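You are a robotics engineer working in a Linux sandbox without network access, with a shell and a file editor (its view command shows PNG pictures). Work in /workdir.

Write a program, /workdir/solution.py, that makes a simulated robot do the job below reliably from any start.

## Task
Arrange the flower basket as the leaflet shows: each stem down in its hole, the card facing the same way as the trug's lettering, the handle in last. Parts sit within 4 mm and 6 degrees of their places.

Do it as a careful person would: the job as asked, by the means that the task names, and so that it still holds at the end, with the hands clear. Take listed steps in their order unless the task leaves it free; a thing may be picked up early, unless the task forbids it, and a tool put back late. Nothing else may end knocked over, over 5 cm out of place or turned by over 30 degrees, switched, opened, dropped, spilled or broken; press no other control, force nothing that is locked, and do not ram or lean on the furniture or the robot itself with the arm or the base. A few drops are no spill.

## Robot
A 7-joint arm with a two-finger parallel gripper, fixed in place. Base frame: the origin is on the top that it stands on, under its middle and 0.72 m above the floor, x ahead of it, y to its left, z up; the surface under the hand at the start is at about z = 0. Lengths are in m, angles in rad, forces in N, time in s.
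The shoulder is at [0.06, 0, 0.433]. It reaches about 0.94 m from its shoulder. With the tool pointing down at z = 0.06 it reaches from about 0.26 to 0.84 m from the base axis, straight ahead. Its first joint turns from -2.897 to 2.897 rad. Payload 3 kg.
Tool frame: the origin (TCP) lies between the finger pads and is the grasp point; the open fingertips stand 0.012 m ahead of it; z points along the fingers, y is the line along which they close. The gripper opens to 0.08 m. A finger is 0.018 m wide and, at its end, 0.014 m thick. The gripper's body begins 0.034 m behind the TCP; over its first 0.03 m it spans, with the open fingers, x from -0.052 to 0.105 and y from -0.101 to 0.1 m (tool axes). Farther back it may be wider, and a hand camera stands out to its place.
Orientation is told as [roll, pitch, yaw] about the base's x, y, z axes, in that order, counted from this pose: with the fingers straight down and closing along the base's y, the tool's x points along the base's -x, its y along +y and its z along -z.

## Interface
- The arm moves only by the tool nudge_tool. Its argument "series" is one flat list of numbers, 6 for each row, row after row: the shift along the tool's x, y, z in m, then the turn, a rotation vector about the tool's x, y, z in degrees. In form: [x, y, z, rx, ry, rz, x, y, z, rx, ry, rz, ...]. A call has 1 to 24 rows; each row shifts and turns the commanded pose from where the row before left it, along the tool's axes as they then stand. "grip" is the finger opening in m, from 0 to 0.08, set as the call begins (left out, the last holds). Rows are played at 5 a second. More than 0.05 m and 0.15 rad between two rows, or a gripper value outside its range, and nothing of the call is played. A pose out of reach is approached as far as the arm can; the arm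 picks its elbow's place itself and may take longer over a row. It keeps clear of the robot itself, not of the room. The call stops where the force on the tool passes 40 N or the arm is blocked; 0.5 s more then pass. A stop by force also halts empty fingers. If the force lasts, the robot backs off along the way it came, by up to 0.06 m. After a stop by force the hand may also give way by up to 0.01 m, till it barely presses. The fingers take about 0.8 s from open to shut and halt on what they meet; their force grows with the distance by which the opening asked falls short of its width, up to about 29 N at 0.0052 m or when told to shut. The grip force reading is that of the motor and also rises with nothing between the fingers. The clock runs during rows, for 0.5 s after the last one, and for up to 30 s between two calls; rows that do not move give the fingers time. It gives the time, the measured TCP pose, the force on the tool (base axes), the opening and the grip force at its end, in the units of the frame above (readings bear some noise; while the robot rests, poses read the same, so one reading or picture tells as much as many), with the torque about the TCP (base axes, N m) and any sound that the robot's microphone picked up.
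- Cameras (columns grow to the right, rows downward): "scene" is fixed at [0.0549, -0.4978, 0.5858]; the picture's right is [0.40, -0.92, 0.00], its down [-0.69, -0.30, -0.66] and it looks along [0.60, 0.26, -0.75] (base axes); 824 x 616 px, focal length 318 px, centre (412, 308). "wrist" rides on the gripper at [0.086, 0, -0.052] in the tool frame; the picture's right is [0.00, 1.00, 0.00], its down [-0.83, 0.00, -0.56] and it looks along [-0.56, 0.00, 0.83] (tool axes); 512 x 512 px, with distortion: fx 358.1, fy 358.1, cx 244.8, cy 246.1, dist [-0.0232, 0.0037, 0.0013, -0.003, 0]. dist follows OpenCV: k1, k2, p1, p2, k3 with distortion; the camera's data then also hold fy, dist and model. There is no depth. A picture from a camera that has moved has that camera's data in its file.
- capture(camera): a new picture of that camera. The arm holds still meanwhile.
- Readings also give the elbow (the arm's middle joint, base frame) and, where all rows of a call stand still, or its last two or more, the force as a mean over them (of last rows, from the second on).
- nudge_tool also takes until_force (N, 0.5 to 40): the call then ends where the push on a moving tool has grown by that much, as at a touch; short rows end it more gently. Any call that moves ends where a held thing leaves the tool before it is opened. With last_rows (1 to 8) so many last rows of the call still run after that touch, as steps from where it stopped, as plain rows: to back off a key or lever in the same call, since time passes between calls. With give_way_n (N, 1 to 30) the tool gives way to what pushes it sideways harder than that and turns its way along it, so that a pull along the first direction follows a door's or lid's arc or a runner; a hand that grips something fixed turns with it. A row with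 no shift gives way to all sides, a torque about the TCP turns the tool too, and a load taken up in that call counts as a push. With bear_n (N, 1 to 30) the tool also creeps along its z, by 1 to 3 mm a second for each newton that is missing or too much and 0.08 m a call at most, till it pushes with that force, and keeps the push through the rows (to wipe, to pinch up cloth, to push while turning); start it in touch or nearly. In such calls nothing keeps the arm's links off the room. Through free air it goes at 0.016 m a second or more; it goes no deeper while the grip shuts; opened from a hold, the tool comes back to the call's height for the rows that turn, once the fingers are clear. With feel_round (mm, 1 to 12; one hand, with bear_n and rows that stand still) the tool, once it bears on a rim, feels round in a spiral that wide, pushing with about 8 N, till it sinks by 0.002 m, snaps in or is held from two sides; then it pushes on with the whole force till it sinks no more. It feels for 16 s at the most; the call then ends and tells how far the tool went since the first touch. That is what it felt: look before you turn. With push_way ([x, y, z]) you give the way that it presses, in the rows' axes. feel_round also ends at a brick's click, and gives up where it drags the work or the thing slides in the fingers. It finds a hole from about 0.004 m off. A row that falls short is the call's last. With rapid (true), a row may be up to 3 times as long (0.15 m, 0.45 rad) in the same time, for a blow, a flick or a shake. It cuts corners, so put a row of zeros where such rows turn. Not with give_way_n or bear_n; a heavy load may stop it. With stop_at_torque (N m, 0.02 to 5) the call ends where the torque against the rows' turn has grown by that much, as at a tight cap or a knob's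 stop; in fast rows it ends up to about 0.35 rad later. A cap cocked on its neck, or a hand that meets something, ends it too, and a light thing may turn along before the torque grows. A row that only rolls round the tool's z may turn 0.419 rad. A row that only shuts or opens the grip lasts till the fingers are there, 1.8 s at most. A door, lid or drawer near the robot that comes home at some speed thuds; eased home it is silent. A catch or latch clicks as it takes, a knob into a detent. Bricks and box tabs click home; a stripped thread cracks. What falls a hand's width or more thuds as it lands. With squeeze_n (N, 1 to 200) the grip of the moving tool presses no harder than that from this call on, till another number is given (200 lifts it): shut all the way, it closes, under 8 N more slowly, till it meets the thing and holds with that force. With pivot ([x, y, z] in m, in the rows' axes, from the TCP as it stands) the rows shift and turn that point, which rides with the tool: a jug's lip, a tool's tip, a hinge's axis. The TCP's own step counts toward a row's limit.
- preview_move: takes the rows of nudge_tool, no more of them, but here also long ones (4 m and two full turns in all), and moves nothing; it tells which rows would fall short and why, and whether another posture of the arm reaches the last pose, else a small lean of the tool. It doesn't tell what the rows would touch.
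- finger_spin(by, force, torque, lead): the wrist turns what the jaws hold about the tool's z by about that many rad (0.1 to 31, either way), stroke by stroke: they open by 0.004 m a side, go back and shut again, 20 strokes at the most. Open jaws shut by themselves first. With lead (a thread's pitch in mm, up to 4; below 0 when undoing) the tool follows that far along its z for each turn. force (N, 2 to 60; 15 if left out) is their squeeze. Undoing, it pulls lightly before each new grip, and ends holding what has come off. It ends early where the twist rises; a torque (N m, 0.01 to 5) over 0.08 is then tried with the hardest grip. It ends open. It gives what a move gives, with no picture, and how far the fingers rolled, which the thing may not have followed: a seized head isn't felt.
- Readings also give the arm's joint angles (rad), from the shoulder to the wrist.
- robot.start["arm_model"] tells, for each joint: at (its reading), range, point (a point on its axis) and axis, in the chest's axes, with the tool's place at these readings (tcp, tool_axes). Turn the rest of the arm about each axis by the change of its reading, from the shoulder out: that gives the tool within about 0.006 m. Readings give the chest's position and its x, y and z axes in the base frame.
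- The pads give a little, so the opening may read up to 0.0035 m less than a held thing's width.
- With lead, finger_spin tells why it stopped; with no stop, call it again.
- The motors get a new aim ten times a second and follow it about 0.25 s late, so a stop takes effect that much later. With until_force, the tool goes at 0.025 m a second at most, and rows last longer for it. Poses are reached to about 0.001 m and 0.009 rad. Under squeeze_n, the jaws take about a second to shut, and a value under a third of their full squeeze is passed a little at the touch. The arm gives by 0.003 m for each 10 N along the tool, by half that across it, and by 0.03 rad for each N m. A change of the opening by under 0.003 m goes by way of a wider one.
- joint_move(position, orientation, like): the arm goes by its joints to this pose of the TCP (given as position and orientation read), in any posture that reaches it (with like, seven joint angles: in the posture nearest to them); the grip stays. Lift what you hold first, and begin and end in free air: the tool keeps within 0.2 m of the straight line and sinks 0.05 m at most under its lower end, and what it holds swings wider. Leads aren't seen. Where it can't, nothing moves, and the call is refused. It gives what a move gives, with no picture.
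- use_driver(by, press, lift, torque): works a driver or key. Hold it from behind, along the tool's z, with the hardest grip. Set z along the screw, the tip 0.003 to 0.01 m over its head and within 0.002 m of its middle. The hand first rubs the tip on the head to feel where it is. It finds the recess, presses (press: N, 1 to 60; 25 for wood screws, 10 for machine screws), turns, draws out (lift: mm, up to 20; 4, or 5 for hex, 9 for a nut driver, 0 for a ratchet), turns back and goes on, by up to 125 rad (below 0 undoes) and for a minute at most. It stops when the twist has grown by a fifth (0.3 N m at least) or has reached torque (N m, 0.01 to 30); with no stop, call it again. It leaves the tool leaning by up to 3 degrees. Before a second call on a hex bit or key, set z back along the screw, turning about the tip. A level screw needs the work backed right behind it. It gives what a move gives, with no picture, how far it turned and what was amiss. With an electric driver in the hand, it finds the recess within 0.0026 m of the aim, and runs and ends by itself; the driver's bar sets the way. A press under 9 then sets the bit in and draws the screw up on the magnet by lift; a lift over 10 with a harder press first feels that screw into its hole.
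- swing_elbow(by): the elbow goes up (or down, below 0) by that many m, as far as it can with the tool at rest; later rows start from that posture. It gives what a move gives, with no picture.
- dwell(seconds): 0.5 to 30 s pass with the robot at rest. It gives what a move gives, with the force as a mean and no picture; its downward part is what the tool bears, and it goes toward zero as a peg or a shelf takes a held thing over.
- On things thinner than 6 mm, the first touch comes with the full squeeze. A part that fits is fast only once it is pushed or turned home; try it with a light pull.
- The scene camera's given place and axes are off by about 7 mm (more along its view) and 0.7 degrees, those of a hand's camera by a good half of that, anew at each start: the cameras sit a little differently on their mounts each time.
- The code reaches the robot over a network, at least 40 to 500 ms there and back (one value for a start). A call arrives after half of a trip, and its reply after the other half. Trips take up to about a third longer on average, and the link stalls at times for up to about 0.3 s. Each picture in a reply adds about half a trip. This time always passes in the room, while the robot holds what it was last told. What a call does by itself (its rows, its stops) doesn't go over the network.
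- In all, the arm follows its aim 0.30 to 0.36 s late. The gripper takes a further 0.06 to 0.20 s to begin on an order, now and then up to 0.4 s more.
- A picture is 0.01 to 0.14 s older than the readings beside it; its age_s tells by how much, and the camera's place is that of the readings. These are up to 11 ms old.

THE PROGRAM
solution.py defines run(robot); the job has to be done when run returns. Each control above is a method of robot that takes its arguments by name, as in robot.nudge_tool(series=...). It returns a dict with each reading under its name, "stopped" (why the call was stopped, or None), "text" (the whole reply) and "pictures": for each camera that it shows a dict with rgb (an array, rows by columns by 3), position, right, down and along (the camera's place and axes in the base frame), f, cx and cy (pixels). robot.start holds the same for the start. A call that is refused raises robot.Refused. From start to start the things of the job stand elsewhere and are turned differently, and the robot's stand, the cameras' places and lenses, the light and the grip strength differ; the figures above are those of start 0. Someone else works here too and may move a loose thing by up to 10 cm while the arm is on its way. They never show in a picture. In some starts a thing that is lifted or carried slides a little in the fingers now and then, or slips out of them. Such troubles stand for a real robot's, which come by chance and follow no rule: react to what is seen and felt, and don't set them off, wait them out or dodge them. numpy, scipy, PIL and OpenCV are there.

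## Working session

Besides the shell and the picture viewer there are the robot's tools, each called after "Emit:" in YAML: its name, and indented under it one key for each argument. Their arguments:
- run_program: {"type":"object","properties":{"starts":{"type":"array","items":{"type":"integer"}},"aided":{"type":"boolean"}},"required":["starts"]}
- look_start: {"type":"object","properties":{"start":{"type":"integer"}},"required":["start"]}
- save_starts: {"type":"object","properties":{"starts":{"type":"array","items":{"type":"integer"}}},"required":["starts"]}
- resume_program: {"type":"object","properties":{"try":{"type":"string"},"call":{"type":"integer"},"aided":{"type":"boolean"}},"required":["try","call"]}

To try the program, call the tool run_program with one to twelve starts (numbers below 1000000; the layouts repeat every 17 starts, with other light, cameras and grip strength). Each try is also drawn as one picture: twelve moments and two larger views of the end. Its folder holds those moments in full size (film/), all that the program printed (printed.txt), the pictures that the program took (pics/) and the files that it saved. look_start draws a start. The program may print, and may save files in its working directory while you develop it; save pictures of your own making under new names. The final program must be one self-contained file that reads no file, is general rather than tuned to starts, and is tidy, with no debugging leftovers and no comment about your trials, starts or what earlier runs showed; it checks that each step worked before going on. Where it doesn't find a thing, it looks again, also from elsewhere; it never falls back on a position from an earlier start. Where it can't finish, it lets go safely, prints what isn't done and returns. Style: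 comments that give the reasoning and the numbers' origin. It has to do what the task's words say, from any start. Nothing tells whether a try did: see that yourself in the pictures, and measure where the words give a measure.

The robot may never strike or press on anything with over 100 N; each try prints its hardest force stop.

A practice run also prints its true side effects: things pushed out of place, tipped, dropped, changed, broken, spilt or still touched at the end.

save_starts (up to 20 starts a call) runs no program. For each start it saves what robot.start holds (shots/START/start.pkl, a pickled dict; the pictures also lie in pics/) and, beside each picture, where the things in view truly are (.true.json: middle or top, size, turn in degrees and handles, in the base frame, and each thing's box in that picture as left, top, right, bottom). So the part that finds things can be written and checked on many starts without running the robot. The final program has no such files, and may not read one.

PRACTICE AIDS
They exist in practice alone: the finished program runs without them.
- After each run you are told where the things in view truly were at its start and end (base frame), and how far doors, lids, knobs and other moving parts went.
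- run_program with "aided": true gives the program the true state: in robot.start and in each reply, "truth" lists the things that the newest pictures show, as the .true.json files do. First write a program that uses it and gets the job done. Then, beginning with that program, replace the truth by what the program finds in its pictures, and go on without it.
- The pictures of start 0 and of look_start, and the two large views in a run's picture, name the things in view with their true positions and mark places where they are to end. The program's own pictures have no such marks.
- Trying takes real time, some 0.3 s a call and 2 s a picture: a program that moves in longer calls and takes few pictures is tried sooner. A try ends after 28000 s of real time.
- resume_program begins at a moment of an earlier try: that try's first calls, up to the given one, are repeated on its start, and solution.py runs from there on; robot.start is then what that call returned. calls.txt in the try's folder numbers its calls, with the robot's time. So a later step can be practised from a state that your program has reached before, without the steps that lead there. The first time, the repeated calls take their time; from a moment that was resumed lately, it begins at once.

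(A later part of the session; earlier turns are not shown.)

```bash
cd /workdir; cat parts/80_world*
```

```text
# ---------------------------------------------------------------------------------------------
# The world: finding the things, and keeping track of them.
# ---------------------------------------------------------------------------------------------

FLOWERS = (SUNFLOWER, DAISY, DAISY, RED_ROSE, RED_ROSE, PINK_ROSE, PINK_ROSE, LAVENDER, LAVENDER)
PARTS = (BRICK, HANDLE, CARD, *FLOWERS)
CARRIERS = (TRUG, RACK, BOARD, BRICK)
HOMES = {HANDLE: (0, 0.07, BOARD_TOP), CARD: (0, 0.023, BOARD_TOP)}  # on the handle board
ARM_REACH = 1.0    # nothing farther from the base than this can be picked up
NEAR = 0.38        # a picture from within this shows a thing to about 1 mm


def note(*words):
    pass


def off_stand(places):
    return (norm(places) < ARM_REACH + 0.1) & (Obstacles([STAND]).point_gap(places) > 0)


class World:
    """What is known of the room and of the things in it, and the looking that finds it out."""

    def __init__(self, arm, eyes):
        self.arm, self.eyes = arm, eyes
        self.things, self.walls = [], Shape()
        self.held = None    # the thing in the hand, which is not among the others
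        self.tight = False  # whether the hand is to get into a tight corner
        self.unseen = 0.27  # how high things not yet found may be: at first, the leaflet

    def all_of(self, *kinds):
        return [thing for thing in self.things if thing.kind in kinds]

    def one(self, kind):
        if not self.all_of(kind):
            raise Trouble(f"the {kind.name} was not found")
        return self.all_of(kind)[0]

    def home(self, kind):
        """The frame of the handle or the card in its blocks."""
        return self.one(BOARD).frame @ pose(HOMES[kind])

    def sockets(self, kind):
        """The places at which a kind of thing stands when it is down in a block, the trug or the brick."""
        places = [self.home(kind)[:3, 3]] if kind in HOMES else []
        if kind in (HANDLE, BRICK):
            return places + [carry(self.one(TRUG).frame, (HANDLE_SEAT if kind is HANDLE else TRUG_FLOOR) * UP)]
        return places + [place for brick in self.all_of(BRICK) for place in carry(brick.frame, HOLES - HOLE_DEPTH * UP)]

    def obstacles(self, *without):
        return Obstacles([slab(0), self.walls] + self.screens(*without).shapes, self.tight)

    def vacant(self, *without):
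        """A test for places that are over the table and in no known thing."""
        things, walls = self.screens(*without), Obstacles([self.walls])
        anchors = np.array([each.anchor for each in self.things if each not in without and each.kind not in CARRIERS])
        # The room's walls are drawn inward to be safe, so a thing may seem to be a little in one.
        return lambda places: (norm(places) < ARM_REACH) & (things.point_gap(places + 0.005 * UP) > 0.003) \
            & (walls.point_gap(places * (1, 1, 0)) > -0.03) & (norm(places[:, None] - anchors).min(1) > 0.016)

    # -- Looking -------------------------------------------------------------------------------

    def screens(self, *without):
        """What may stand between the camera and a thing."""
        return Obstacles([STAND] + [thing.shape() for thing in self.things if thing not in without])

    def look(self, target, directions, costs, distances):
        return self.eyes.look(target, directions, costs, distances, self.obstacles(), self.unseen)

    def sweep(self, cells, views, distance):
        """Looks till the cells of GROUND have each been seen from so many directions."""
        spots = GROUND[::3, ::3][cells[::3, ::3]] + 0.015 * UP
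        spots = spots[(norm(spots) < ARM_REACH) & (Obstacles([STAND]).point_gap(spots) > 0.02)]
        nearness = np.exp(-0.5 * (norm(spots[:, None] - spots) / (0.22 * distance)) ** 2)
        hopeless, directions = np.zeros(len(spots), bool), cone(0, 0.25, 0.5, 0.7)

        def lacking():
            count, first = np.zeros(len(spots)), np.zeros((len(spots), 3))
            for picture in self.eyes.pictures:
                way = picture.eye - spots
                new = picture.shows(picture.pixels(spots)) & (norm(way) < 1.45 * distance) \
                    & (unit(way)[:, 2] > 0.6) & ((unit(way) * first).sum(1) < 0.95)
                first[new & (count == 0)] = unit(way)[new & (count == 0)]
                count += new
            return np.maximum(views - count, 0) * ~hopeless, first

        lack, first = lacking()
        while (nearness @ lack).max(initial=0) > 5:
            best = (nearness @ lack * (lack > 0)).argmax()
            costs = 0.8 * (1 - directions[:, 2]) + 2 * (directions @ first[best] > 0.9)
            costs += 3 * self.screens().hides(spots[best] + directions, spots[best][None])[:, 0]
            self.look(spots[best], directions, costs, distance * np.array([1, 1.15, 1.3]))
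            before, (lack, first) = lack, lacking()
            note("sweep", spots[best], before.sum(), lack.sum())
            if nearness[best] @ lack > 0.7 * nearness[best] @ before:
                hopeless |= nearness[best] > 0.4
                lack[hopeless] = 0

    def near_views(self, thing, count=2):
        """Pictures of a thing from near and from different sides; it takes those that are lacking."""
        middle, screens, points = thing.middle, self.screens(thing), thing.points
        probes = carry(thing.frame, np.concatenate([inner for _, inner, _ in thing.kind.marks])[::2])

        def awkward(directions):
            own = directions @ thing.frame[:3, :3]
            return own ** 2 @ thing.kind.end_on + 0.5 * (thing.kind is CARD) * own[:, 1] \
                + 0.8 * (1 - directions[:, 2]) + 4 * screens.hides(middle + 0.3 * directions, probes).mean(1)

        def repeated(directions, pictures):
            """A stem's slant shows only in views from different sides of it."""
            axis = thing.frame[:3, 2] * (thing.kind in FLOWERS)
            off_axis = np.eye(3) - 0.7 * np.outer(axis, axis)
            return sum((ramp(unit(directions @ off_axis) @ unit(off_axis @ (each.eye - middle)), 0.85, 0.12)
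                        for each in pictures), 0)

        directions, views = cone(0, 0.3, 0.55, 0.8, 1.0), []
        costs = awkward(directions)
        for picture in showing(self.eyes.pictures, middle, NEAR):
            direction = unit(picture.eye - middle)
            if awkward(direction[None]) < costs.min() + 0.5 and repeated(direction, views) < 0.5 \
                    and picture.shows(picture.pixels(points)).mean() > 0.9:
                views.append(picture)
        for _ in range(count - len(views)):
            picture = self.look(middle, directions, costs + 3 * repeated(directions, views), (0.26, 0.31, 0.37))
            views += [picture] if picture else []
        return views

    # -- Finding -------------------------------------------------------------------------------

    def fit(self, thing, pictures, doubts, reaches, pivot=None):
        """Fits a thing's outline, by default about its anchor, knowing what boxes may hide it."""
        boxes = Obstacles(Shape(other.shape().boxes) for other in self.things if other is not thing)
        pivot = pose(thing.kind.anchor[1]) if pivot is None else pivot
        return fit_outlines([Fit(thing, pictures, doubts, pivot, boxes)], reaches)[0]

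    def stances(self, kind, frame):
        """How a thing that is roughly at a frame may stand or lie: each a frame and its doubts."""
        (x, y, z), yaw = carry(frame, kind.anchor[1]), yaw_of(frame)
        if kind in FLOWERS and abs(frame[2, 2]) < 0.45:
            head, floors = carry(frame, np.mean(kind.drum[:2]) * UP), (0, BOARD_TOP)
            frames = [lying(kind, head, np.arctan2(frame[1, 2], frame[0, 2]), floor, tip_floor)
                      for floor in floors for tip_floor in floors + (None,) * (kind in ROSES)]
            return [(each, (0.0004, 0.01, 0.01, 0.15, 0.005, 0.01)) for each in frames
                    if abs(carry(each, kind.anchor[1])[2] - z) < 0.006 and abs(each - frame)[2, 3] < 0.009]
        if frame[2, 2] < 0.7:
            return []
        if kind is BRICK:
            return [(flat_pose(x, y, yaw, z), FLAT) for z in (0, BOARD_TOP, TRUG_FLOOR)]
        places = [place for place in self.sockets(kind) if norm(place + kind.anchor[1] - (x, y, z)) < 0.02]
        if places or kind in HOMES:
            return [(pose(place, spin(yaw * UP)), IN_SOCKET) for place in places]
        return [(flat_pose(x, y, yaw, BOARD_TOP), (0.005, 0.005, 0.0002, 0.03, 0.03, 0.01))]

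    def settle(self, thing, views):
        """Sets a thing's frame to what fits some near pictures best: the frame that it has, or
        one that a search close by comes up with. Tells whether that fits well."""
        kind, before, vacant = thing.kind, thing.frame, self.vacant(thing)
        found = search(kind, views, lambda places: vacant(places) & (norm(places - thing.anchor) < 0.05))
        frames = [before] + [each.frame for _, each in found[:2]]
        frames = [frame if frame[:3, 0] @ before[:3, 0] > 0 else frame @ HALF_TURN for frame in frames]
        trials = []

        def attempt(frame, doubts, pivot, bonus):
            thing.frame = frame
            match = self.fit(thing, views, doubts, REACHES[2:] if kind.anchor[2] else REACHES, pivot)
            fit = score(kind, thing.frame, views)
            merit = (match.found - 0.3) * match.in_view + 0.2 * fit + bonus
            trials.append((merit, match.found, fit, doubts, thing.frame))

        for frame in frames:
            attempt(frame, LOOSE, None, 0)
        # Two pictures fix a height or a tilt less well than a hole or the table does, so a
        # stance wins a tie; and what is upright at a socket can only be standing in it.
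        for frame in before, max(trials, key=lambda trial: trial[0])[-1]:
            for stance, doubts in self.stances(kind, frame):
                attempt(stance, doubts, np.eye(4), 0.3 if doubts is IN_SOCKET else 0.08)
        _, found, fit, doubts, thing.frame = max(trials, key=lambda trial: trial[0])
        note("settle", thing, len(views), fit, found, np.round([t[0] for t in trials], 2))
        # Real things show over half of their outline; look-alikes in the prints under a third.
        if doubts is IN_SOCKET:
            return found > 0.35 and self.present(thing, views)
        return found > 0.45 and fit > 0.25 and not (kind is CARD and thing.frame[2, 2] > 0.9)

    def confirm(self, thing):
        """Looks at a thing from near, and sets its frame; tells whether it is there."""
        for _ in range(2):
            views, before = self.near_views(thing), Thing(thing.kind, thing.frame)
            good = len(views) > 1 and self.settle(thing, views)
            # The views were chosen for the first guess; if that was far off, choose again.
            if not good or norm(before.anchor - thing.anchor) < 0.03 and before.frame[:3, 2] @ thing.frame[:3, 2] > 0.8:
                break
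        return good and (thing.kind is not CARD or self.read(thing))

    def read(self, thing):
        """Settles which side of a thing its writing is on, looking at it squarely if need be."""
        directions, screens = cone(0, 0.3, 0.55, 0.8, 1.0, 1.15), self.screens(thing)
        for side in (1, -1):
            if tell_front(thing, self.eyes.pictures, screens):
                return True
            hidden = screens.hides(thing.anchor + directions, thing.anchor[None])[:, 0]
            self.look(thing.anchor, directions, 4 * (side * directions @ thing.frame[:3, 1] + hidden), (0.24, 0.3))
        return tell_front(thing, self.eyes.pictures, screens)

    def missing(self):
        """The kinds of the basket's parts whose places are not known, one for each part."""
        known = Counter(thing.kind for thing in self.things + [self.held] if thing)
        return list((Counter(PARTS) - known).elements())

    def find(self, kind):
        """Searches the pictures so far for the missing things of a kind."""
        guesses = [(1, Thing(kind, self.home(kind)))] if kind in HOMES else []
        guesses += search(kind, self.eyes.pictures, self.vacant())
        # What slips out over a hole may drop into it, and then only its top part shows.
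        frames = pose(np.reshape(self.sockets(kind), (-1, 1, 3)), yaws(15, 180)).reshape(-1, 4, 4)
        frames = frames[self.vacant()(carry(frames, kind.anchor[1]))]
        if len(frames):
            fits = score(replace(kind, marks=kind.marks[:1]), frames, self.eyes.pictures)
            guesses.append((fits.max() + 0.1, Thing(kind, frames[fits.argmax()])))
        guesses.sort(key=lambda guess: -guess[0])
        note("guesses", kind.name, *[fit for fit, _ in guesses])
        for fit, guess in guesses[:5]:
            if kind in self.missing() and fit > 0.3 and self.vacant()(guess.anchor[None])[0] \
                    and self.confirm(guess) and self.vacant()(guess.anchor[None])[0]:
                self.things.append(guess)

    def around(self, points, margin):
        """The cells of GROUND within a margin of some points, and inside the room."""
        ground = GROUND + 0.015 * UP
        near = np.min([norm(ground[..., :2] - point[:2]) for point in points], 0) < margin
        return near & (Obstacles([self.walls]).point_gap(ground) > -0.02)

    # -- The first survey ----------------------------------------------------------------------

    def survey(self):
        self._find_room()
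        self._calibrate()
        self._find_parts()

    def _find_room(self):
        """From high up and from over the things only, finds the big things and the walls."""
        hand = carry(self.arm.tool, lattice((-0.06, 0.11), (-0.104, 0.104), 0))
        inside = np.concatenate([hand, 0.25 * heading(np.arange(12) * np.pi / 6)])
        ground = np.zeros(GROUND.shape[:2], bool)
        # The arm hides part of the table from the scene camera, so that looks again each round.
        for turn, margin in enumerate((3, 12, 24, 40)):
            scene = self.eyes.overview()
            ground |= coloured_ground(scene)
            self.walls = fence(np.concatenate([GROUND[ground], inside]))
            self.sweep(cv2.dilate(ground.astype(np.uint8), disc(margin)) > 0, 1, 0.48)
            if turn and self._place_big_things():
                corners = np.concatenate([thing.points for thing in self.things])
                self.walls = room(self.one(LEAFLET).frame, corners, self.eyes.pictures + [scene])
                return
        raise Trouble("the trug, the boards and the leaflet were not all found")

    def _big_things(self, find, count, level):
        """The best few things that a search finds. If too few of them score over a level, it first
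        looks at those of the likeliest ones that no picture shows whole."""
        pictures, found, directions = self.eyes.pictures, find(), cone(0, 0.25, 0.5, 0.7)
        if sum(fit > level for fit, _ in found) < count:
            for fit, thing in found[:count + 1]:
                marks = carry(thing.frame, np.concatenate([points for _, *both in thing.kind.marks for points in both]))
                if fit > 0.2 and max(each.shows(each.pixels(marks)).mean() for each in pictures) < 0.95:
                    self.look(thing.anchor, directions, 0.8 * (1 - directions[:, 2]), (0.48, 0.55, 0.62))
            found = find()
        things = [thing for fit, thing in found[:count] if fit > level]
        for thing in things:
            self.fit(thing, showing(pictures, thing.points)[:6], FLAT, (0.015, 0.008, 0.004))
        note("big", *things, *[fit for fit, _ in found])
        return things

    def _place_big_things(self):
        """Tells whether the trug, both boards and the leaflet are all found. Seen whole, each
        scores over 0.75; a blue tray next door scores up to 0.65 as a trug."""
        pictures, self.things = self.eyes.pictures, []
        self.things += self._big_things(lambda: search(TRUG, pictures, off_stand), 1, 0.72)
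        boards = self._big_things(lambda: search(RACK, pictures, off_stand), 2, 0.6)
        self.things += [board for board in boards if tell_board(board, pictures) > 0.15]
        if not all(self.all_of(kind) for kind in (TRUG, RACK, BOARD)):
            return False
        others = np.array([thing.middle for thing in self.things] + [np.zeros(3)])
        self.things += self._big_things(lambda: search_leaflet(pictures, others), 1, 0.5)
        return bool(self.all_of(LEAFLET))

    def _calibrate(self):
        """The trug's sharp edges, seen from all round, show how the camera sits on the hand."""
        trug = self.one(TRUG)
        # Till they are seen, the handle and the card are taken to stand in their blocks, where
        # they are most in the way. Of the rest, a lavender in the rack is highest.
        self.things += [Thing(kind, self.home(kind)) for kind in HOMES]
        self.unseen, directions = 0.16, cone(0, 0.25, 0.5, 0.75, 0.95)
        hidden = self.screens(trug).hides(trug.anchor + directions, trug.points).mean(1)
        for wish in unit([(0, -1, 1), (0, 0, 1), (0, 1, 1), (1, 0, 1.5), (-1, 0, 1.5)]):
            costs = 6 * (1 - directions @ trug.frame[:3, :3] @ wish) + 3 * hidden
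            self.look(trug.anchor, directions, costs, (0.28, 0.34))
        match, = fit_outlines([Fit(trug, showing(self.eyes.pictures, trug.anchor), FLAT)], REACHES, self.eyes.wrist)
        note("calibrated", trug, match.found, self.eyes.wrist.error[:3, 3], turn_of(self.eyes.wrist.error[:3, :3]))
        if match.found < 0.4 or not self.read(trug):
            raise Trouble("the trug and its lettering could not be made out")

    def _find_parts(self):
        """From afar a board may be 2 cm off, so each is found again once it has been seen from near."""
        rack, board = self.one(RACK), self.one(BOARD)
        for each in rack, board:
            self.follow(each)
        for thing in self.all_of(*HOMES):
            self.near_views(thing)
        self.follow(board)
        for thing in self.all_of(*HOMES):
            if not self.confirm(thing):
                self.things.remove(thing)
        middles = np.vstack([points for thing in self.all_of(TRUG, RACK) for points in (thing.points, thing.middle)])
        self.sweep(self.around(middles, 0.13), 2, 0.36)
        self.follow(rack)
        self._find_missing(middles, (0.13, 0.25, 0.45))

    def _find_missing(self, points, margins):
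        """Searches ever farther round some points till all the basket's parts are known."""
        for margin in margins:
            if not self.missing():
                break
            self.sweep(self.around(points, margin), 2, 0.36)
            for kind in dict.fromkeys(self.missing()):
                self.find(kind)
        self.unseen = 0.08

    # -- Keeping track -------------------------------------------------------------------------

    def riders(self, base):
        """The things that stand or lie on another."""
        half, back = base.kind.shape.boxes[0][1], inverse(base.frame)
        places = [(thing, carry(back, thing.frame[:3, 3])) for thing in self.things]
        return [thing for thing, at in places if at[2] > 0.005 and (np.abs(at[:2]) < half[:2]).all()]

    def move(self, thing, frame):
        change = frame @ inverse(thing.frame)
        for each in [thing] + (self.riders(thing) if thing.kind in CARRIERS else []):
            each.frame = change @ each.frame

    def in_trug(self, thing):
        x, y, z = carry(inverse(self.one(TRUG).frame), thing.frame[:3, 3])
        return thing.upright and abs(x) < 0.1 and abs(y) < 0.03 and 0.005 < z < 0.06

    def present(self, thing, pictures):
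        """Whether a thing's colour is at its place, as far as some pictures show that."""
        points, screens = carry(thing.frame, thing.kind.marks[0][1]), self.screens(thing)
        fits = []
        for picture in pictures:
            pixels = picture.pixels(points)
            pixels = pixels[picture.shows(pixels) & ~screens.hides(picture.eye[None], points)[0]]
            fits += list(sum(picture.sample(picture.mask(colour), pixels) for colour in thing.kind.anchor[0]))
        note("present", thing, len(fits), len(points), np.mean(fits or [0]))
        # A daisy's petals, the most open of all, cover about half of their ring.
        return len(fits) < len(points) / 2 or np.mean(fits) > 0.2

    def stays(self, thing, pictures):
        """Whether some pictures show a thing at its place, or too little to say otherwise. Its
        frame takes up a small change."""
        if thing.kind in FLOWERS and self.in_trug(thing):
            return self.present(thing, pictures)  # its green stem does not show against the brick
        if thing.kind in CARRIERS:
            doubts, pivot = (0.001, 0.001, 1e-5, 1e-5, 1e-5, 0.015), np.eye(4)
        elif thing.upright:  # in a hole it can only lean and turn
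            doubts, pivot = (0.0005, 0.0005, 0.0005, 0.02, 0.02, 0.05), np.eye(4)
        else:
            doubts = (0.002, 0.002, 0.0005, 0.01, 0.01, 0.04)
            pivot = inverse(thing.frame) @ pose(thing.anchor)
        seen = Thing(thing.kind, thing.frame)
        match, = fit_outlines([Fit(seen, pictures, doubts, pivot, self.screens(thing))], REACHES[2:])
        # The handle's bar sways by 12 mm in the play of its holes.
        near = norm(seen.points - thing.points).max() < (0.016 if thing.kind is HANDLE else 0.008)
        note("stays", thing, seen, len(pictures), *match, near)
        if match.found > 0.4 and near:
            self.move(thing, seen.frame)
        # Among flowers the card's outline is hard to follow, and it has little room to move.
        if thing.kind is CARD and self.in_trug(thing) and any(map(self.in_trug, self.all_of(*FLOWERS))):
            return match.found > 0.17 or match.in_view < 0.15 or self.present(thing, pictures)
        # Where a thing has gone, up to 12 % of its outline finds an edge by chance, of the card's a
        # third; and a brick that has been pushed lengthwise keeps most of its long edges.
        level = 0.7 if thing.kind is BRICK and not self.in_trug(thing) else 0.35 if thing.kind is CARD else 0.17
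        return match.found > level and near or match.in_view < 0.15

    def follow(self, thing):
        """Finds a trug or a board anew near its place, and takes along what is on it."""
        found = search(thing.kind, self.eyes.pictures, lambda at: (norm(at - thing.anchor) < 0.16) & off_stand(at))
        guesses = [Thing(thing.kind, thing.frame)] + [guess for _, guess in found[:2]]
        views = showing(self.eyes.pictures, thing.anchor)[:6]
        fits = [fit_outlines([Fit(guess, views, FLAT)], REACHES)[0].found for guess in guesses]
        frame = guesses[np.argmax(fits)].frame
        note("follow", thing, *guesses, *fits)
        self.move(thing, frame if frame[:3, 0] @ thing.frame[:3, 0] > 0 else frame @ HALF_TURN)

    def review(self, place):
        """Looks afresh round a place where something was amiss, and finds what has moved or fallen."""
        self.eyes.pictures.clear()
        self.unseen = 0.22  # the handle's height
        self.sweep(self.around(place[None], 0.16), 2, 0.38)
        for thing in sorted(self.things, key=lambda each: CARRIERS.index(each.kind) if each.kind in CARRIERS else 9):
            views = showing(self.eyes.pictures, thing.anchor, 0.55)[:4]
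            if thing.kind is not LEAFLET and norm((thing.middle - place)[:2]) < 0.25 and len(views) > 1 \
                    and not self.stays(thing, views) \
                    and not (self.in_trug(thing) and self.stays(thing, self.near_views(thing))):
                if thing.kind in PARTS:
                    self.things.remove(thing)
                else:
                    self.follow(thing)
        self.unseen = 0.22 if HANDLE in self.missing() else 0.16
        self._find_missing(place[None], (0.16, 0.3, 0.5))
```

```bash
cd /workdir; cat parts/90_hand*
```

```text
# ---------------------------------------------------------------------------------------------
# The hand: picking up, setting in and laying down.
# ---------------------------------------------------------------------------------------------

TOUCH = 4  # N: well over the force reading's noise of 1 N, and harmless to foam and wire


class Feeler:
    """Works out where a hole is from the heights at which a tip lands round it: on the chamfer it
    lands the deeper the nearer it is. Offsets are along and across the way in which a held thing
    can slide between the pads; the camera measures that way to 2.5 mm, the other to 1 mm."""

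    STEP = 0.0004

    def __init__(self, slot):
        self.slot = slot
        self.x, self.y, self.z = np.meshgrid(*(np.arange(-count, count + 1) * self.STEP for count in (25, 12, 15)),
                                             indexing="ij")
        self.odds = (1 + ((self.x / 0.0025) ** 2 + (self.y / 0.001) ** 2 + (self.z / 0.002) ** 2) / 4) ** -3

    def best(self):
        """The offset at which the tip is most likely to go in."""
        odds = ndimage.gaussian_filter(self.odds.sum(2), 0.6 * self.slot.play / self.STEP, mode="constant")
        at = np.unravel_index(odds.argmax(), odds.shape)
        return np.array([self.x[at][0], self.y[at][0]])

    def landed(self, offset, depth):
        off = np.hypot(self.x - offset[0], self.y - offset[1])
        misfit = (np.maximum(self.slot.chamfer - off, 0) + self.z - depth) / 0.0005
        self.odds *= (0.03 + ramp(off, self.slot.play, 0.001)) * (1 + misfit ** 2 / 4) ** -2.5


class Hand:
    """Handles one thing at a time, and raises a Mishap where a step is not as it should be."""

    def __init__(self, arm, eyes, world):
        self.arm, self.eyes, self.world = arm, eyes, world
        self.hold = self.grasp = None  # grasp: the tool's pose in the held thing's frame
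        self.gripped = 0.0             # the width that the fingers read when they took it
        self.doubted = np.zeros(6)     # the two ends of the last thing that seemed to have moved
        self.shown = []                # where the held thing has been gauged

    def _carry(self, thing, grasp):
        self.world.held, self.grasp = thing, grasp
        own = inverse(grasp) if thing else None
        self.arm.load = Thing(thing.kind, own).balls(np.eye(4)) if thing else NO_BALLS
        self.eyes.held = [carry(own, part.points) for part in thing.kind.parts] if thing else []

    def keep(self):
        """Makes sure that the held thing is still between the fingers."""
        if self.world.held and "left the tool" in (self.arm.stopped or ""):
            self.arm.grip(0)  # from a gentle squeeze they would be slow to show it
        if self.world.held and self.arm.width < 0.3 * self.gripped:
            name = self.world.held.kind.name
            self._carry(None, None)
            raise Mishap(f"the {name} slipped out", self.arm.tool[:3, 3])

    def _go(self, joints, stops):
        """Goes to the first of some stops, if need be by way of a higher place; tells whether it could."""
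        arm, obstacles = self.arm, self.world.obstacles()
        for _ in range(2):
            arrived = arm.go(joints, stops, obstacles, 6)
            self.keep()
            if arrived:
                return True
            arm.withdraw(obstacles, 0.2)
            self.keep()
        return False

    # -- Picking up ----------------------------------------------------------------------------

    def _check(self, thing):
        """Makes sure that a thing has not been moved. One picture may mislead, so it is overruled
        if a search has since found the thing at the same place again."""
        ends = np.append(thing.frame[:3, 3], thing.anchor)
        if not self.world.stays(thing, [self.eyes.snap()]) and norm(ends - self.doubted) > 0.005:
            self.doubted = ends
            self.world.things.remove(thing)
            raise Mishap(f"the {thing.kind.name} is no longer where it was", thing.anchor)

    def pick(self, thing, hold, move):
        arm, world, name = self.arm, self.world, thing.kind.name
        arm.withdraw(world.obstacles())
        arm.grip(hold.opening)
        if not self._go(move.joints, move.stops):
            raise Mishap(f"the arm found no way to the {name}")
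        planned = thing.frame
        self._check(thing)
        before, at, after = thing.frame @ inverse(planned) @ np.array(move.stops)
        self.eyes.pictures.clear()
        if arm.line(before, shifted(at, 0.2 * (before - at)[:3, 3]), step=0.005, rest=0, until_force=TOUCH):
            arm.line(at, step=0.0025, until_force=TOUCH)
        reached = gap_between(at, arm.tool)[0] < 0.004
        if reached and lies_flat(thing):
            arm.bear(TOUCH / 2)
        off = inverse(at) @ arm.tool
        note("reached", thing, np.round(1000 * off[:3, 3], 1))
        # The pads give by up to 3.5 mm, and a chenille head squeezes to under half its width. A
        # brick or a card that is taken askew may stay so.
        widest = hold.width + (0.01 if hold.rough and thing.kind not in FLOWERS else 0.003)
        if not reached or not 0.2 * hold.width < arm.grip(0, hold.squeeze) < widest:
            note("no grip", arm.width)
            arm.grip(hold.opening)
            arm.line(before, step=0.01)
            world.things.remove(thing)
            raise Mishap(f"the fingers did not get the {name}", thing.anchor)
        note("gripped", arm.width, hold.width)
        world.things.remove(thing)
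        self.hold, self.gripped, self.shown = hold, arm.width, []
        self._carry(thing, hold.tool @ pose(off[:3, 3] * (1, 0, 1)))  # the fingers centre it
        free = arm.line(shifted(arm.aim, (after - at)[:3, 3]), step=0.004, until_force=3 * TOUCH)
        self.keep()
        if not free and (arm.stopped or thing.upright):
            arm.line(at, step=0.004, until_force=TOUCH)
            self.let_go(thing.frame)
            raise Mishap(f"the {name} did not come free", thing.anchor)
        if hold.squeeze < FULL and thing.kind not in FLOWERS:
            arm.grip(0)
        arm.withdraw(world.obstacles())
        self.keep()

    def _gauge(self, grasp):
        """Takes a picture, and measures in it how the held thing sits, near a grasp; tells whether
        that is sure."""
        arm, picture = self.arm, self.eyes.shoot()
        thing = Thing(self.world.held.kind, arm.tool @ inverse(grasp))
        middles, halves, _ = hand_boxes(arm.width, body=False)
        fingers = Obstacles([Shape(list(zip(arm.tool @ pose(middles), halves)))])
        gauge = {BRICK: gauge_brick, CARD: gauge_rigid, HANDLE: gauge_rigid}.get(thing.kind, gauge_flower)
        pivot = pose(self.hold.point, grasp[:3, :3])
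        frame, sure = gauge(thing, pivot, picture, fingers)
        note("gauge", thing, Thing(thing.kind, frame), np.round(1000 * (change := inverse(thing.frame @ pivot) @ frame @ pivot)[:3, 3], 1), np.round(np.degrees(turn_of(change[:3, :3])), 1), arm.width)
        self._carry(self.world.held, inverse(frame) @ arm.tool)
        self.eyes.keep(picture)
        return sure

    # -- Setting down --------------------------------------------------------------------------

    def let_go(self, frame):
        """Opens the fingers just enough, and draws them back; the thing is then taken to be at frame."""
        arm, thing = self.arm, self.world.held
        arm.grip(self.hold.width + RELEASE)
        self._carry(None, None)
        arm.line(backed(arm.aim, 0.04), step=0.008, until_force=2 * TOUCH)
        thing.frame = frame
        self.world.things.append(thing)
        self.eyes.pictures.clear()

    def _plan(self, goals, costs):
        move = best_setting(self.arm, self.world.held.kind, goals, costs, self.grasp, self.hold.width,
                            self.world.obstacles())
        if move is None:
            raise Mishap(f"there is no room to set the {self.world.held.kind.name} down as it is held")
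        return move

    def _showplaces(self, move):
        """Yields postures and poses in which to gauge the held thing: close to where it is to go,
        with none of the other things behind its tip and, if that can be, with the trug in view.
        No two are close together, so that each has another background."""
        arm, hover, kind = self.arm, move.stops[0], self.world.held.kind
        obstacles, screens = self.world.obstacles(), self.world.screens()
        offsets = np.concatenate([length * cone(0, 0.6, 1.1, 1.4, count=8) for length in (0.04, 0.08, 0.13, 0.2)])
        tools = shifted(hover, offsets)
        gaps = np.minimum(obstacles.hand_gap(tools, hand_boxes(arm.width)), obstacles.load_gap(tools, arm.load))
        costs = np.where(gaps > 0.008, 4 * norm(offsets) + 20 * np.maximum(0.03 - gaps, 0), np.inf)
        # Of the handle's tips the camera sees the one that is away from it.
        probes = lattice(-LEG_X * np.sign(self.grasp[0, 0]) * (kind is HANDLE), 0, np.linspace(-0.02, 0.035, 10))
        trug, runs = carry(self.world.one(TRUG).frame, TRUG.marks[0][1]), np.geomspace(0.01, 0.8, 34)[:, None]
        for index in np.flatnonzero(np.isfinite(costs)):
            points, eye = carry(tools[index] @ inverse(self.grasp), probes), carry(tools[index], self.eyes.mount[:3, 3])
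            behind = screens.point_gap(points + runs[..., None] * unit(points - eye)) < 0.003 + 0.05 * runs
            costs[index] += 3 * behind.any(0).mean() * (kind is not BRICK) \
                - (2 if kind is BRICK else 0.5) * self.eyes.in_view(tools[index], trug)
        for tool in tools[cheapest(costs)[:40]]:
            if all(norm(tool[:3, 3] - place) > 0.05 for place in self.shown):
                joints = arm.follows(move.joints, [hover, tool], obstacles)
                if joints is not None and arm.chain.strain(joints) < arm.chain.strain(move.joints) + 0.5:
                    self.shown.append(tool[:3, 3])
                    yield joints, tool

    def _show(self, move):
        """Gauges the held thing, and tells whether the gauge is sure. If its tip seems to have moved
        by more than the squeeze explains, a picture from elsewhere has to show the same."""
        arm, believed = self.arm, self.grasp
        grasps, blind = [believed], self.world.held.kind in STEMS and unseen_tip(self.hold)
        for joints, tool in itertools.islice(self._showplaces(move), 1 if blind else 3):
            onward = arm.follows(joints, [tool, *move.stops], self.world.obstacles()) is not None
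            self._go(joints, [tool] + move.stops * onward)
            self.eyes.pictures.clear()
            if self._gauge(believed):
                if min(gap_between(inverse(self.grasp), inverse(each))[0] for each in grasps) < 0.006:
                    return True
                grasps.append(self.grasp)
        if len(grasps) > 1:
            self._carry(self.world.held, grasps[-1])
        return False

    def set_in(self, basket, slot):
        """Brings the held thing over a slot, feels it in, and lets go. If the basket seems to have
        moved, or the thing does not go in, it takes a closer look and tries again."""
        for attempt in range(3):
            if attempt:
                self.world.review(basket.goal(slot)[:3, 3])
                self.keep()
            sure = self._show(self._plan(*basket.goals(slot)))
            move = self._plan(*basket.goals(slot))
            if not self._go(move.joints, move.stops):
                continue
            own = inverse(basket.goal(slot)) @ move.stops[1] @ inverse(self.grasp)
            self.eyes.snap()
            ready = basket.stays(self.eyes.pictures) or attempt
            if ready and self._feel_in(slot, basket.goal(slot) @ own, own[2, 3], sure):
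                if slot.kind is HANDLE:  # with its legs at opposite walls of their holes it cannot sag to a side
                    self.arm.line(turned(basket.goal(slot)[:3, 3], UP, 0.015) @ self.arm.aim, step=0.001)
                return self.let_go(basket.goal(slot) @ shifted(own, -own[2, 3] * UP))
        raise Mishap(f"the {slot.kind.name} did not go into its place")

    def _feel_in(self, slot, goal, short, sure):
        """Lowers the held thing to a goal that is short of home; tells whether it went in. Where
        it lands on the rim, it is lifted and tried where the hole is then likeliest. A tip that
        the camera is not sure of may miss the brick altogether, so it must touch the hole's bottom."""
        arm, feeler, tip = self.arm, Feeler(slot), inverse(self.grasp)[:3, 3]
        along, mouth = across(arm.tool[:3, 1])[0], goal[:3, 3] + (slot.depth - short) * UP
        axes = np.array([along, np.cross(UP, along), -UP])
        clear, probing = 0.005, not sure and short < 0.001
        for _ in range(6):
            above = shifted(goal @ self.grasp, feeler.best() @ axes[:2] + (slot.depth - short + clear) * UP)
            if arm.line(above, step=0.005, until_force=slot.push):
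                arm.trim(above, tip)
                note("above", Thing(slot.kind, arm.tool @ inverse(self.grasp)))
                # Slowly past the chamfer, faster down the hole and, to probe, slowly onto its bottom.
                stages = (clear + 0.006, 0.001, 0), (slot.depth - short - 0.006, 0.002, 1), (0.007, 0.001, 1)
                for way, step, rest in stages[:2 + probing]:
                    if not arm.shift(-way * UP, step=step, rest=rest, until_force=slot.push):
                        break
            self.keep()
            *offset, depth = axes @ (carry(arm.tool, tip) - mouth)
            note("felt", Thing(slot.kind, arm.tool @ inverse(self.grasp)), np.round(1000 * np.array(offset), 1), "depth", 1000 * depth, "of", slot.depth - short, probing, bool(arm.stopped))
            # The height in the fingers is good to about 3 mm. A stem that misses the brick may land
            # on the trug's rim, 8 mm short of a hole's depth.
            if depth > slot.depth - short - (0.005 if slot.kind in STEMS else 0.008) and (arm.stopped or not probing):
                return True
            # A stem that binds halfway drops home once it is let go; pulled, it would lift the brick.
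            if slot.kind in STEMS and sure and depth > 0.012:
                return True
            if not -0.008 < depth < 0.009:
                break  # it is not on a chamfer: it has turned in the fingers, or something is in the way
            feeler.landed(offset, depth)
            clear = max(0.003, 0.003 - depth)
            arm.shift((clear + depth) * UP, step=0.005, rest=0)
        arm.shift(max(mouth[2] + 0.02 - carry(arm.tool, tip)[2], 0.005) * UP, step=0.005)
        return False

    def put_down(self, goals, costs):
        """Sets the held thing on the table at the best of some goals, and finds how it came to rest."""
        arm, world, thing = self.arm, self.world, self.world.held
        move = self._plan(goals, costs)
        if not self._go(move.joints, move.stops):
            raise Mishap(f"the arm found no way to put the {thing.kind.name} down")
        if arm.line(shifted(move.stops[1], 0.008 * UP), step=0.005, until_force=TOUCH):
            arm.line(move.stops[1], step=0.001, until_force=TOUCH)
        self.keep()
        self.let_go(move.stops[1] @ inverse(self.grasp))
        if not world.confirm(thing):
            world.things.remove(thing)
            raise Mishap(f"the {thing.kind.name} is not where it was put", thing.anchor)
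```

```bash
cd /workdir; export OMP_NUM_THREADS=1; cat dev/t_map.py | head -40; ls runs/032_start111 | head; cat runs/032_start111/printed.txt | head; cat dev/mk.sh
```

```text
exec(open('/workdir/dev/lib.py').read())
tmap=topmap
def topmap(w,size=640,c=None,r=0.55):
    im=np.full((size,size,3),40,np.uint8)
    pts=np.concatenate([t.points for t in w.things]+[np.zeros((1,3))]); c=(pts.min(0)+pts.max(0))/2 if c is None else c
    px=lambda P:np.round(np.stack([size/2-(P[...,1]-c[1])*size/2/r,size/2-(P[...,0]-c[0])*size/2/r],-1)).astype(np.int32)
    def bx(f,h,col,fill=False):
        P=cv2.convexHull(px(carry(f,corners(-h,h))))
        cv2.fillConvexPoly(im,P,col) if fill else cv2.polylines(im,[P],True,col,1)
    for f,h in w.walls.boxes: bx(f,h,(70,70,70) if h[2]>0.6 else (50,60,80),True)
    for f,h in STAND.boxes: bx(f,h,(200,200,200))
    for t in w.things:
        col=PAL.get(t.kind.marks[0][0],(255,255,255)); s=t.shape()
        for f,h in s.boxes: bx(f,h,col)
        for b in s.balls: cv2.circle(im,tuple(map(int,px(b[:3]))),max(1,int(b[3]*size/2/r)),col,-1)
    T=w.one(TRUG).frame; cv2.line(im,*[tuple(map(int,p)) for p in px(carry(T,[(-0.05,-0.04,0),(0.05,-0.04,0)]))],(0,255,255),2)
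    return im
def pw(run):
    w=rworld(run); w.things=[Thing(KINDS[n],f) for n,f in pickle.load(open('/workdir/tmp/%s.things'%run,'rb'))]; return w
RUNS={int(r.split('start')[1].split('.')[0]):os.path.basename(r)[:-7] for r in glob.glob('/workdir/tmp/*.things')}
if __name__=='__main__' and 'map' in sys.argv[0]:
    ims=[]
    for k in sys.argv[1:]:
        im=topmap(pw(RUNS[int(k)]),600); cv2.putText(im,k,(5,20),0,0.7,(255,255,255)); ims.append(im)
    cv2.imwrite('/workdir/tmp/a.png',np.vstack([np.hstack(ims[i:i+3]) for i in range(0,len(ims),3)]))
calls.txt
film
film.png
pics
printed.txt
solution.py
Trying again: the brick is no longer where it was.
Trying again: the brick is out of the hand's reach.
Trying again: the brick is out of the hand's reach.
Trying again: the brick is out of the hand's reach.
Trying again: the brick is out of the hand's reach.
Trying again: the brick is out of the hand's reach.
Trying again: the brick is out of the hand's reach.
Trying again: the brick is out of the hand's reach.
Trying again: the brick is out of the hand's reach.
Trying again: the brick is out of the hand's reach.
#!/bin/bash
# usage: mk.sh [extra files]  -> solution.py from parts + extras
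cd /workdir; cat parts/*.py "$@" > solution.py; python3 -c "import ast;ast.parse(open('solution.py').read())" && wc -l solution.py
```

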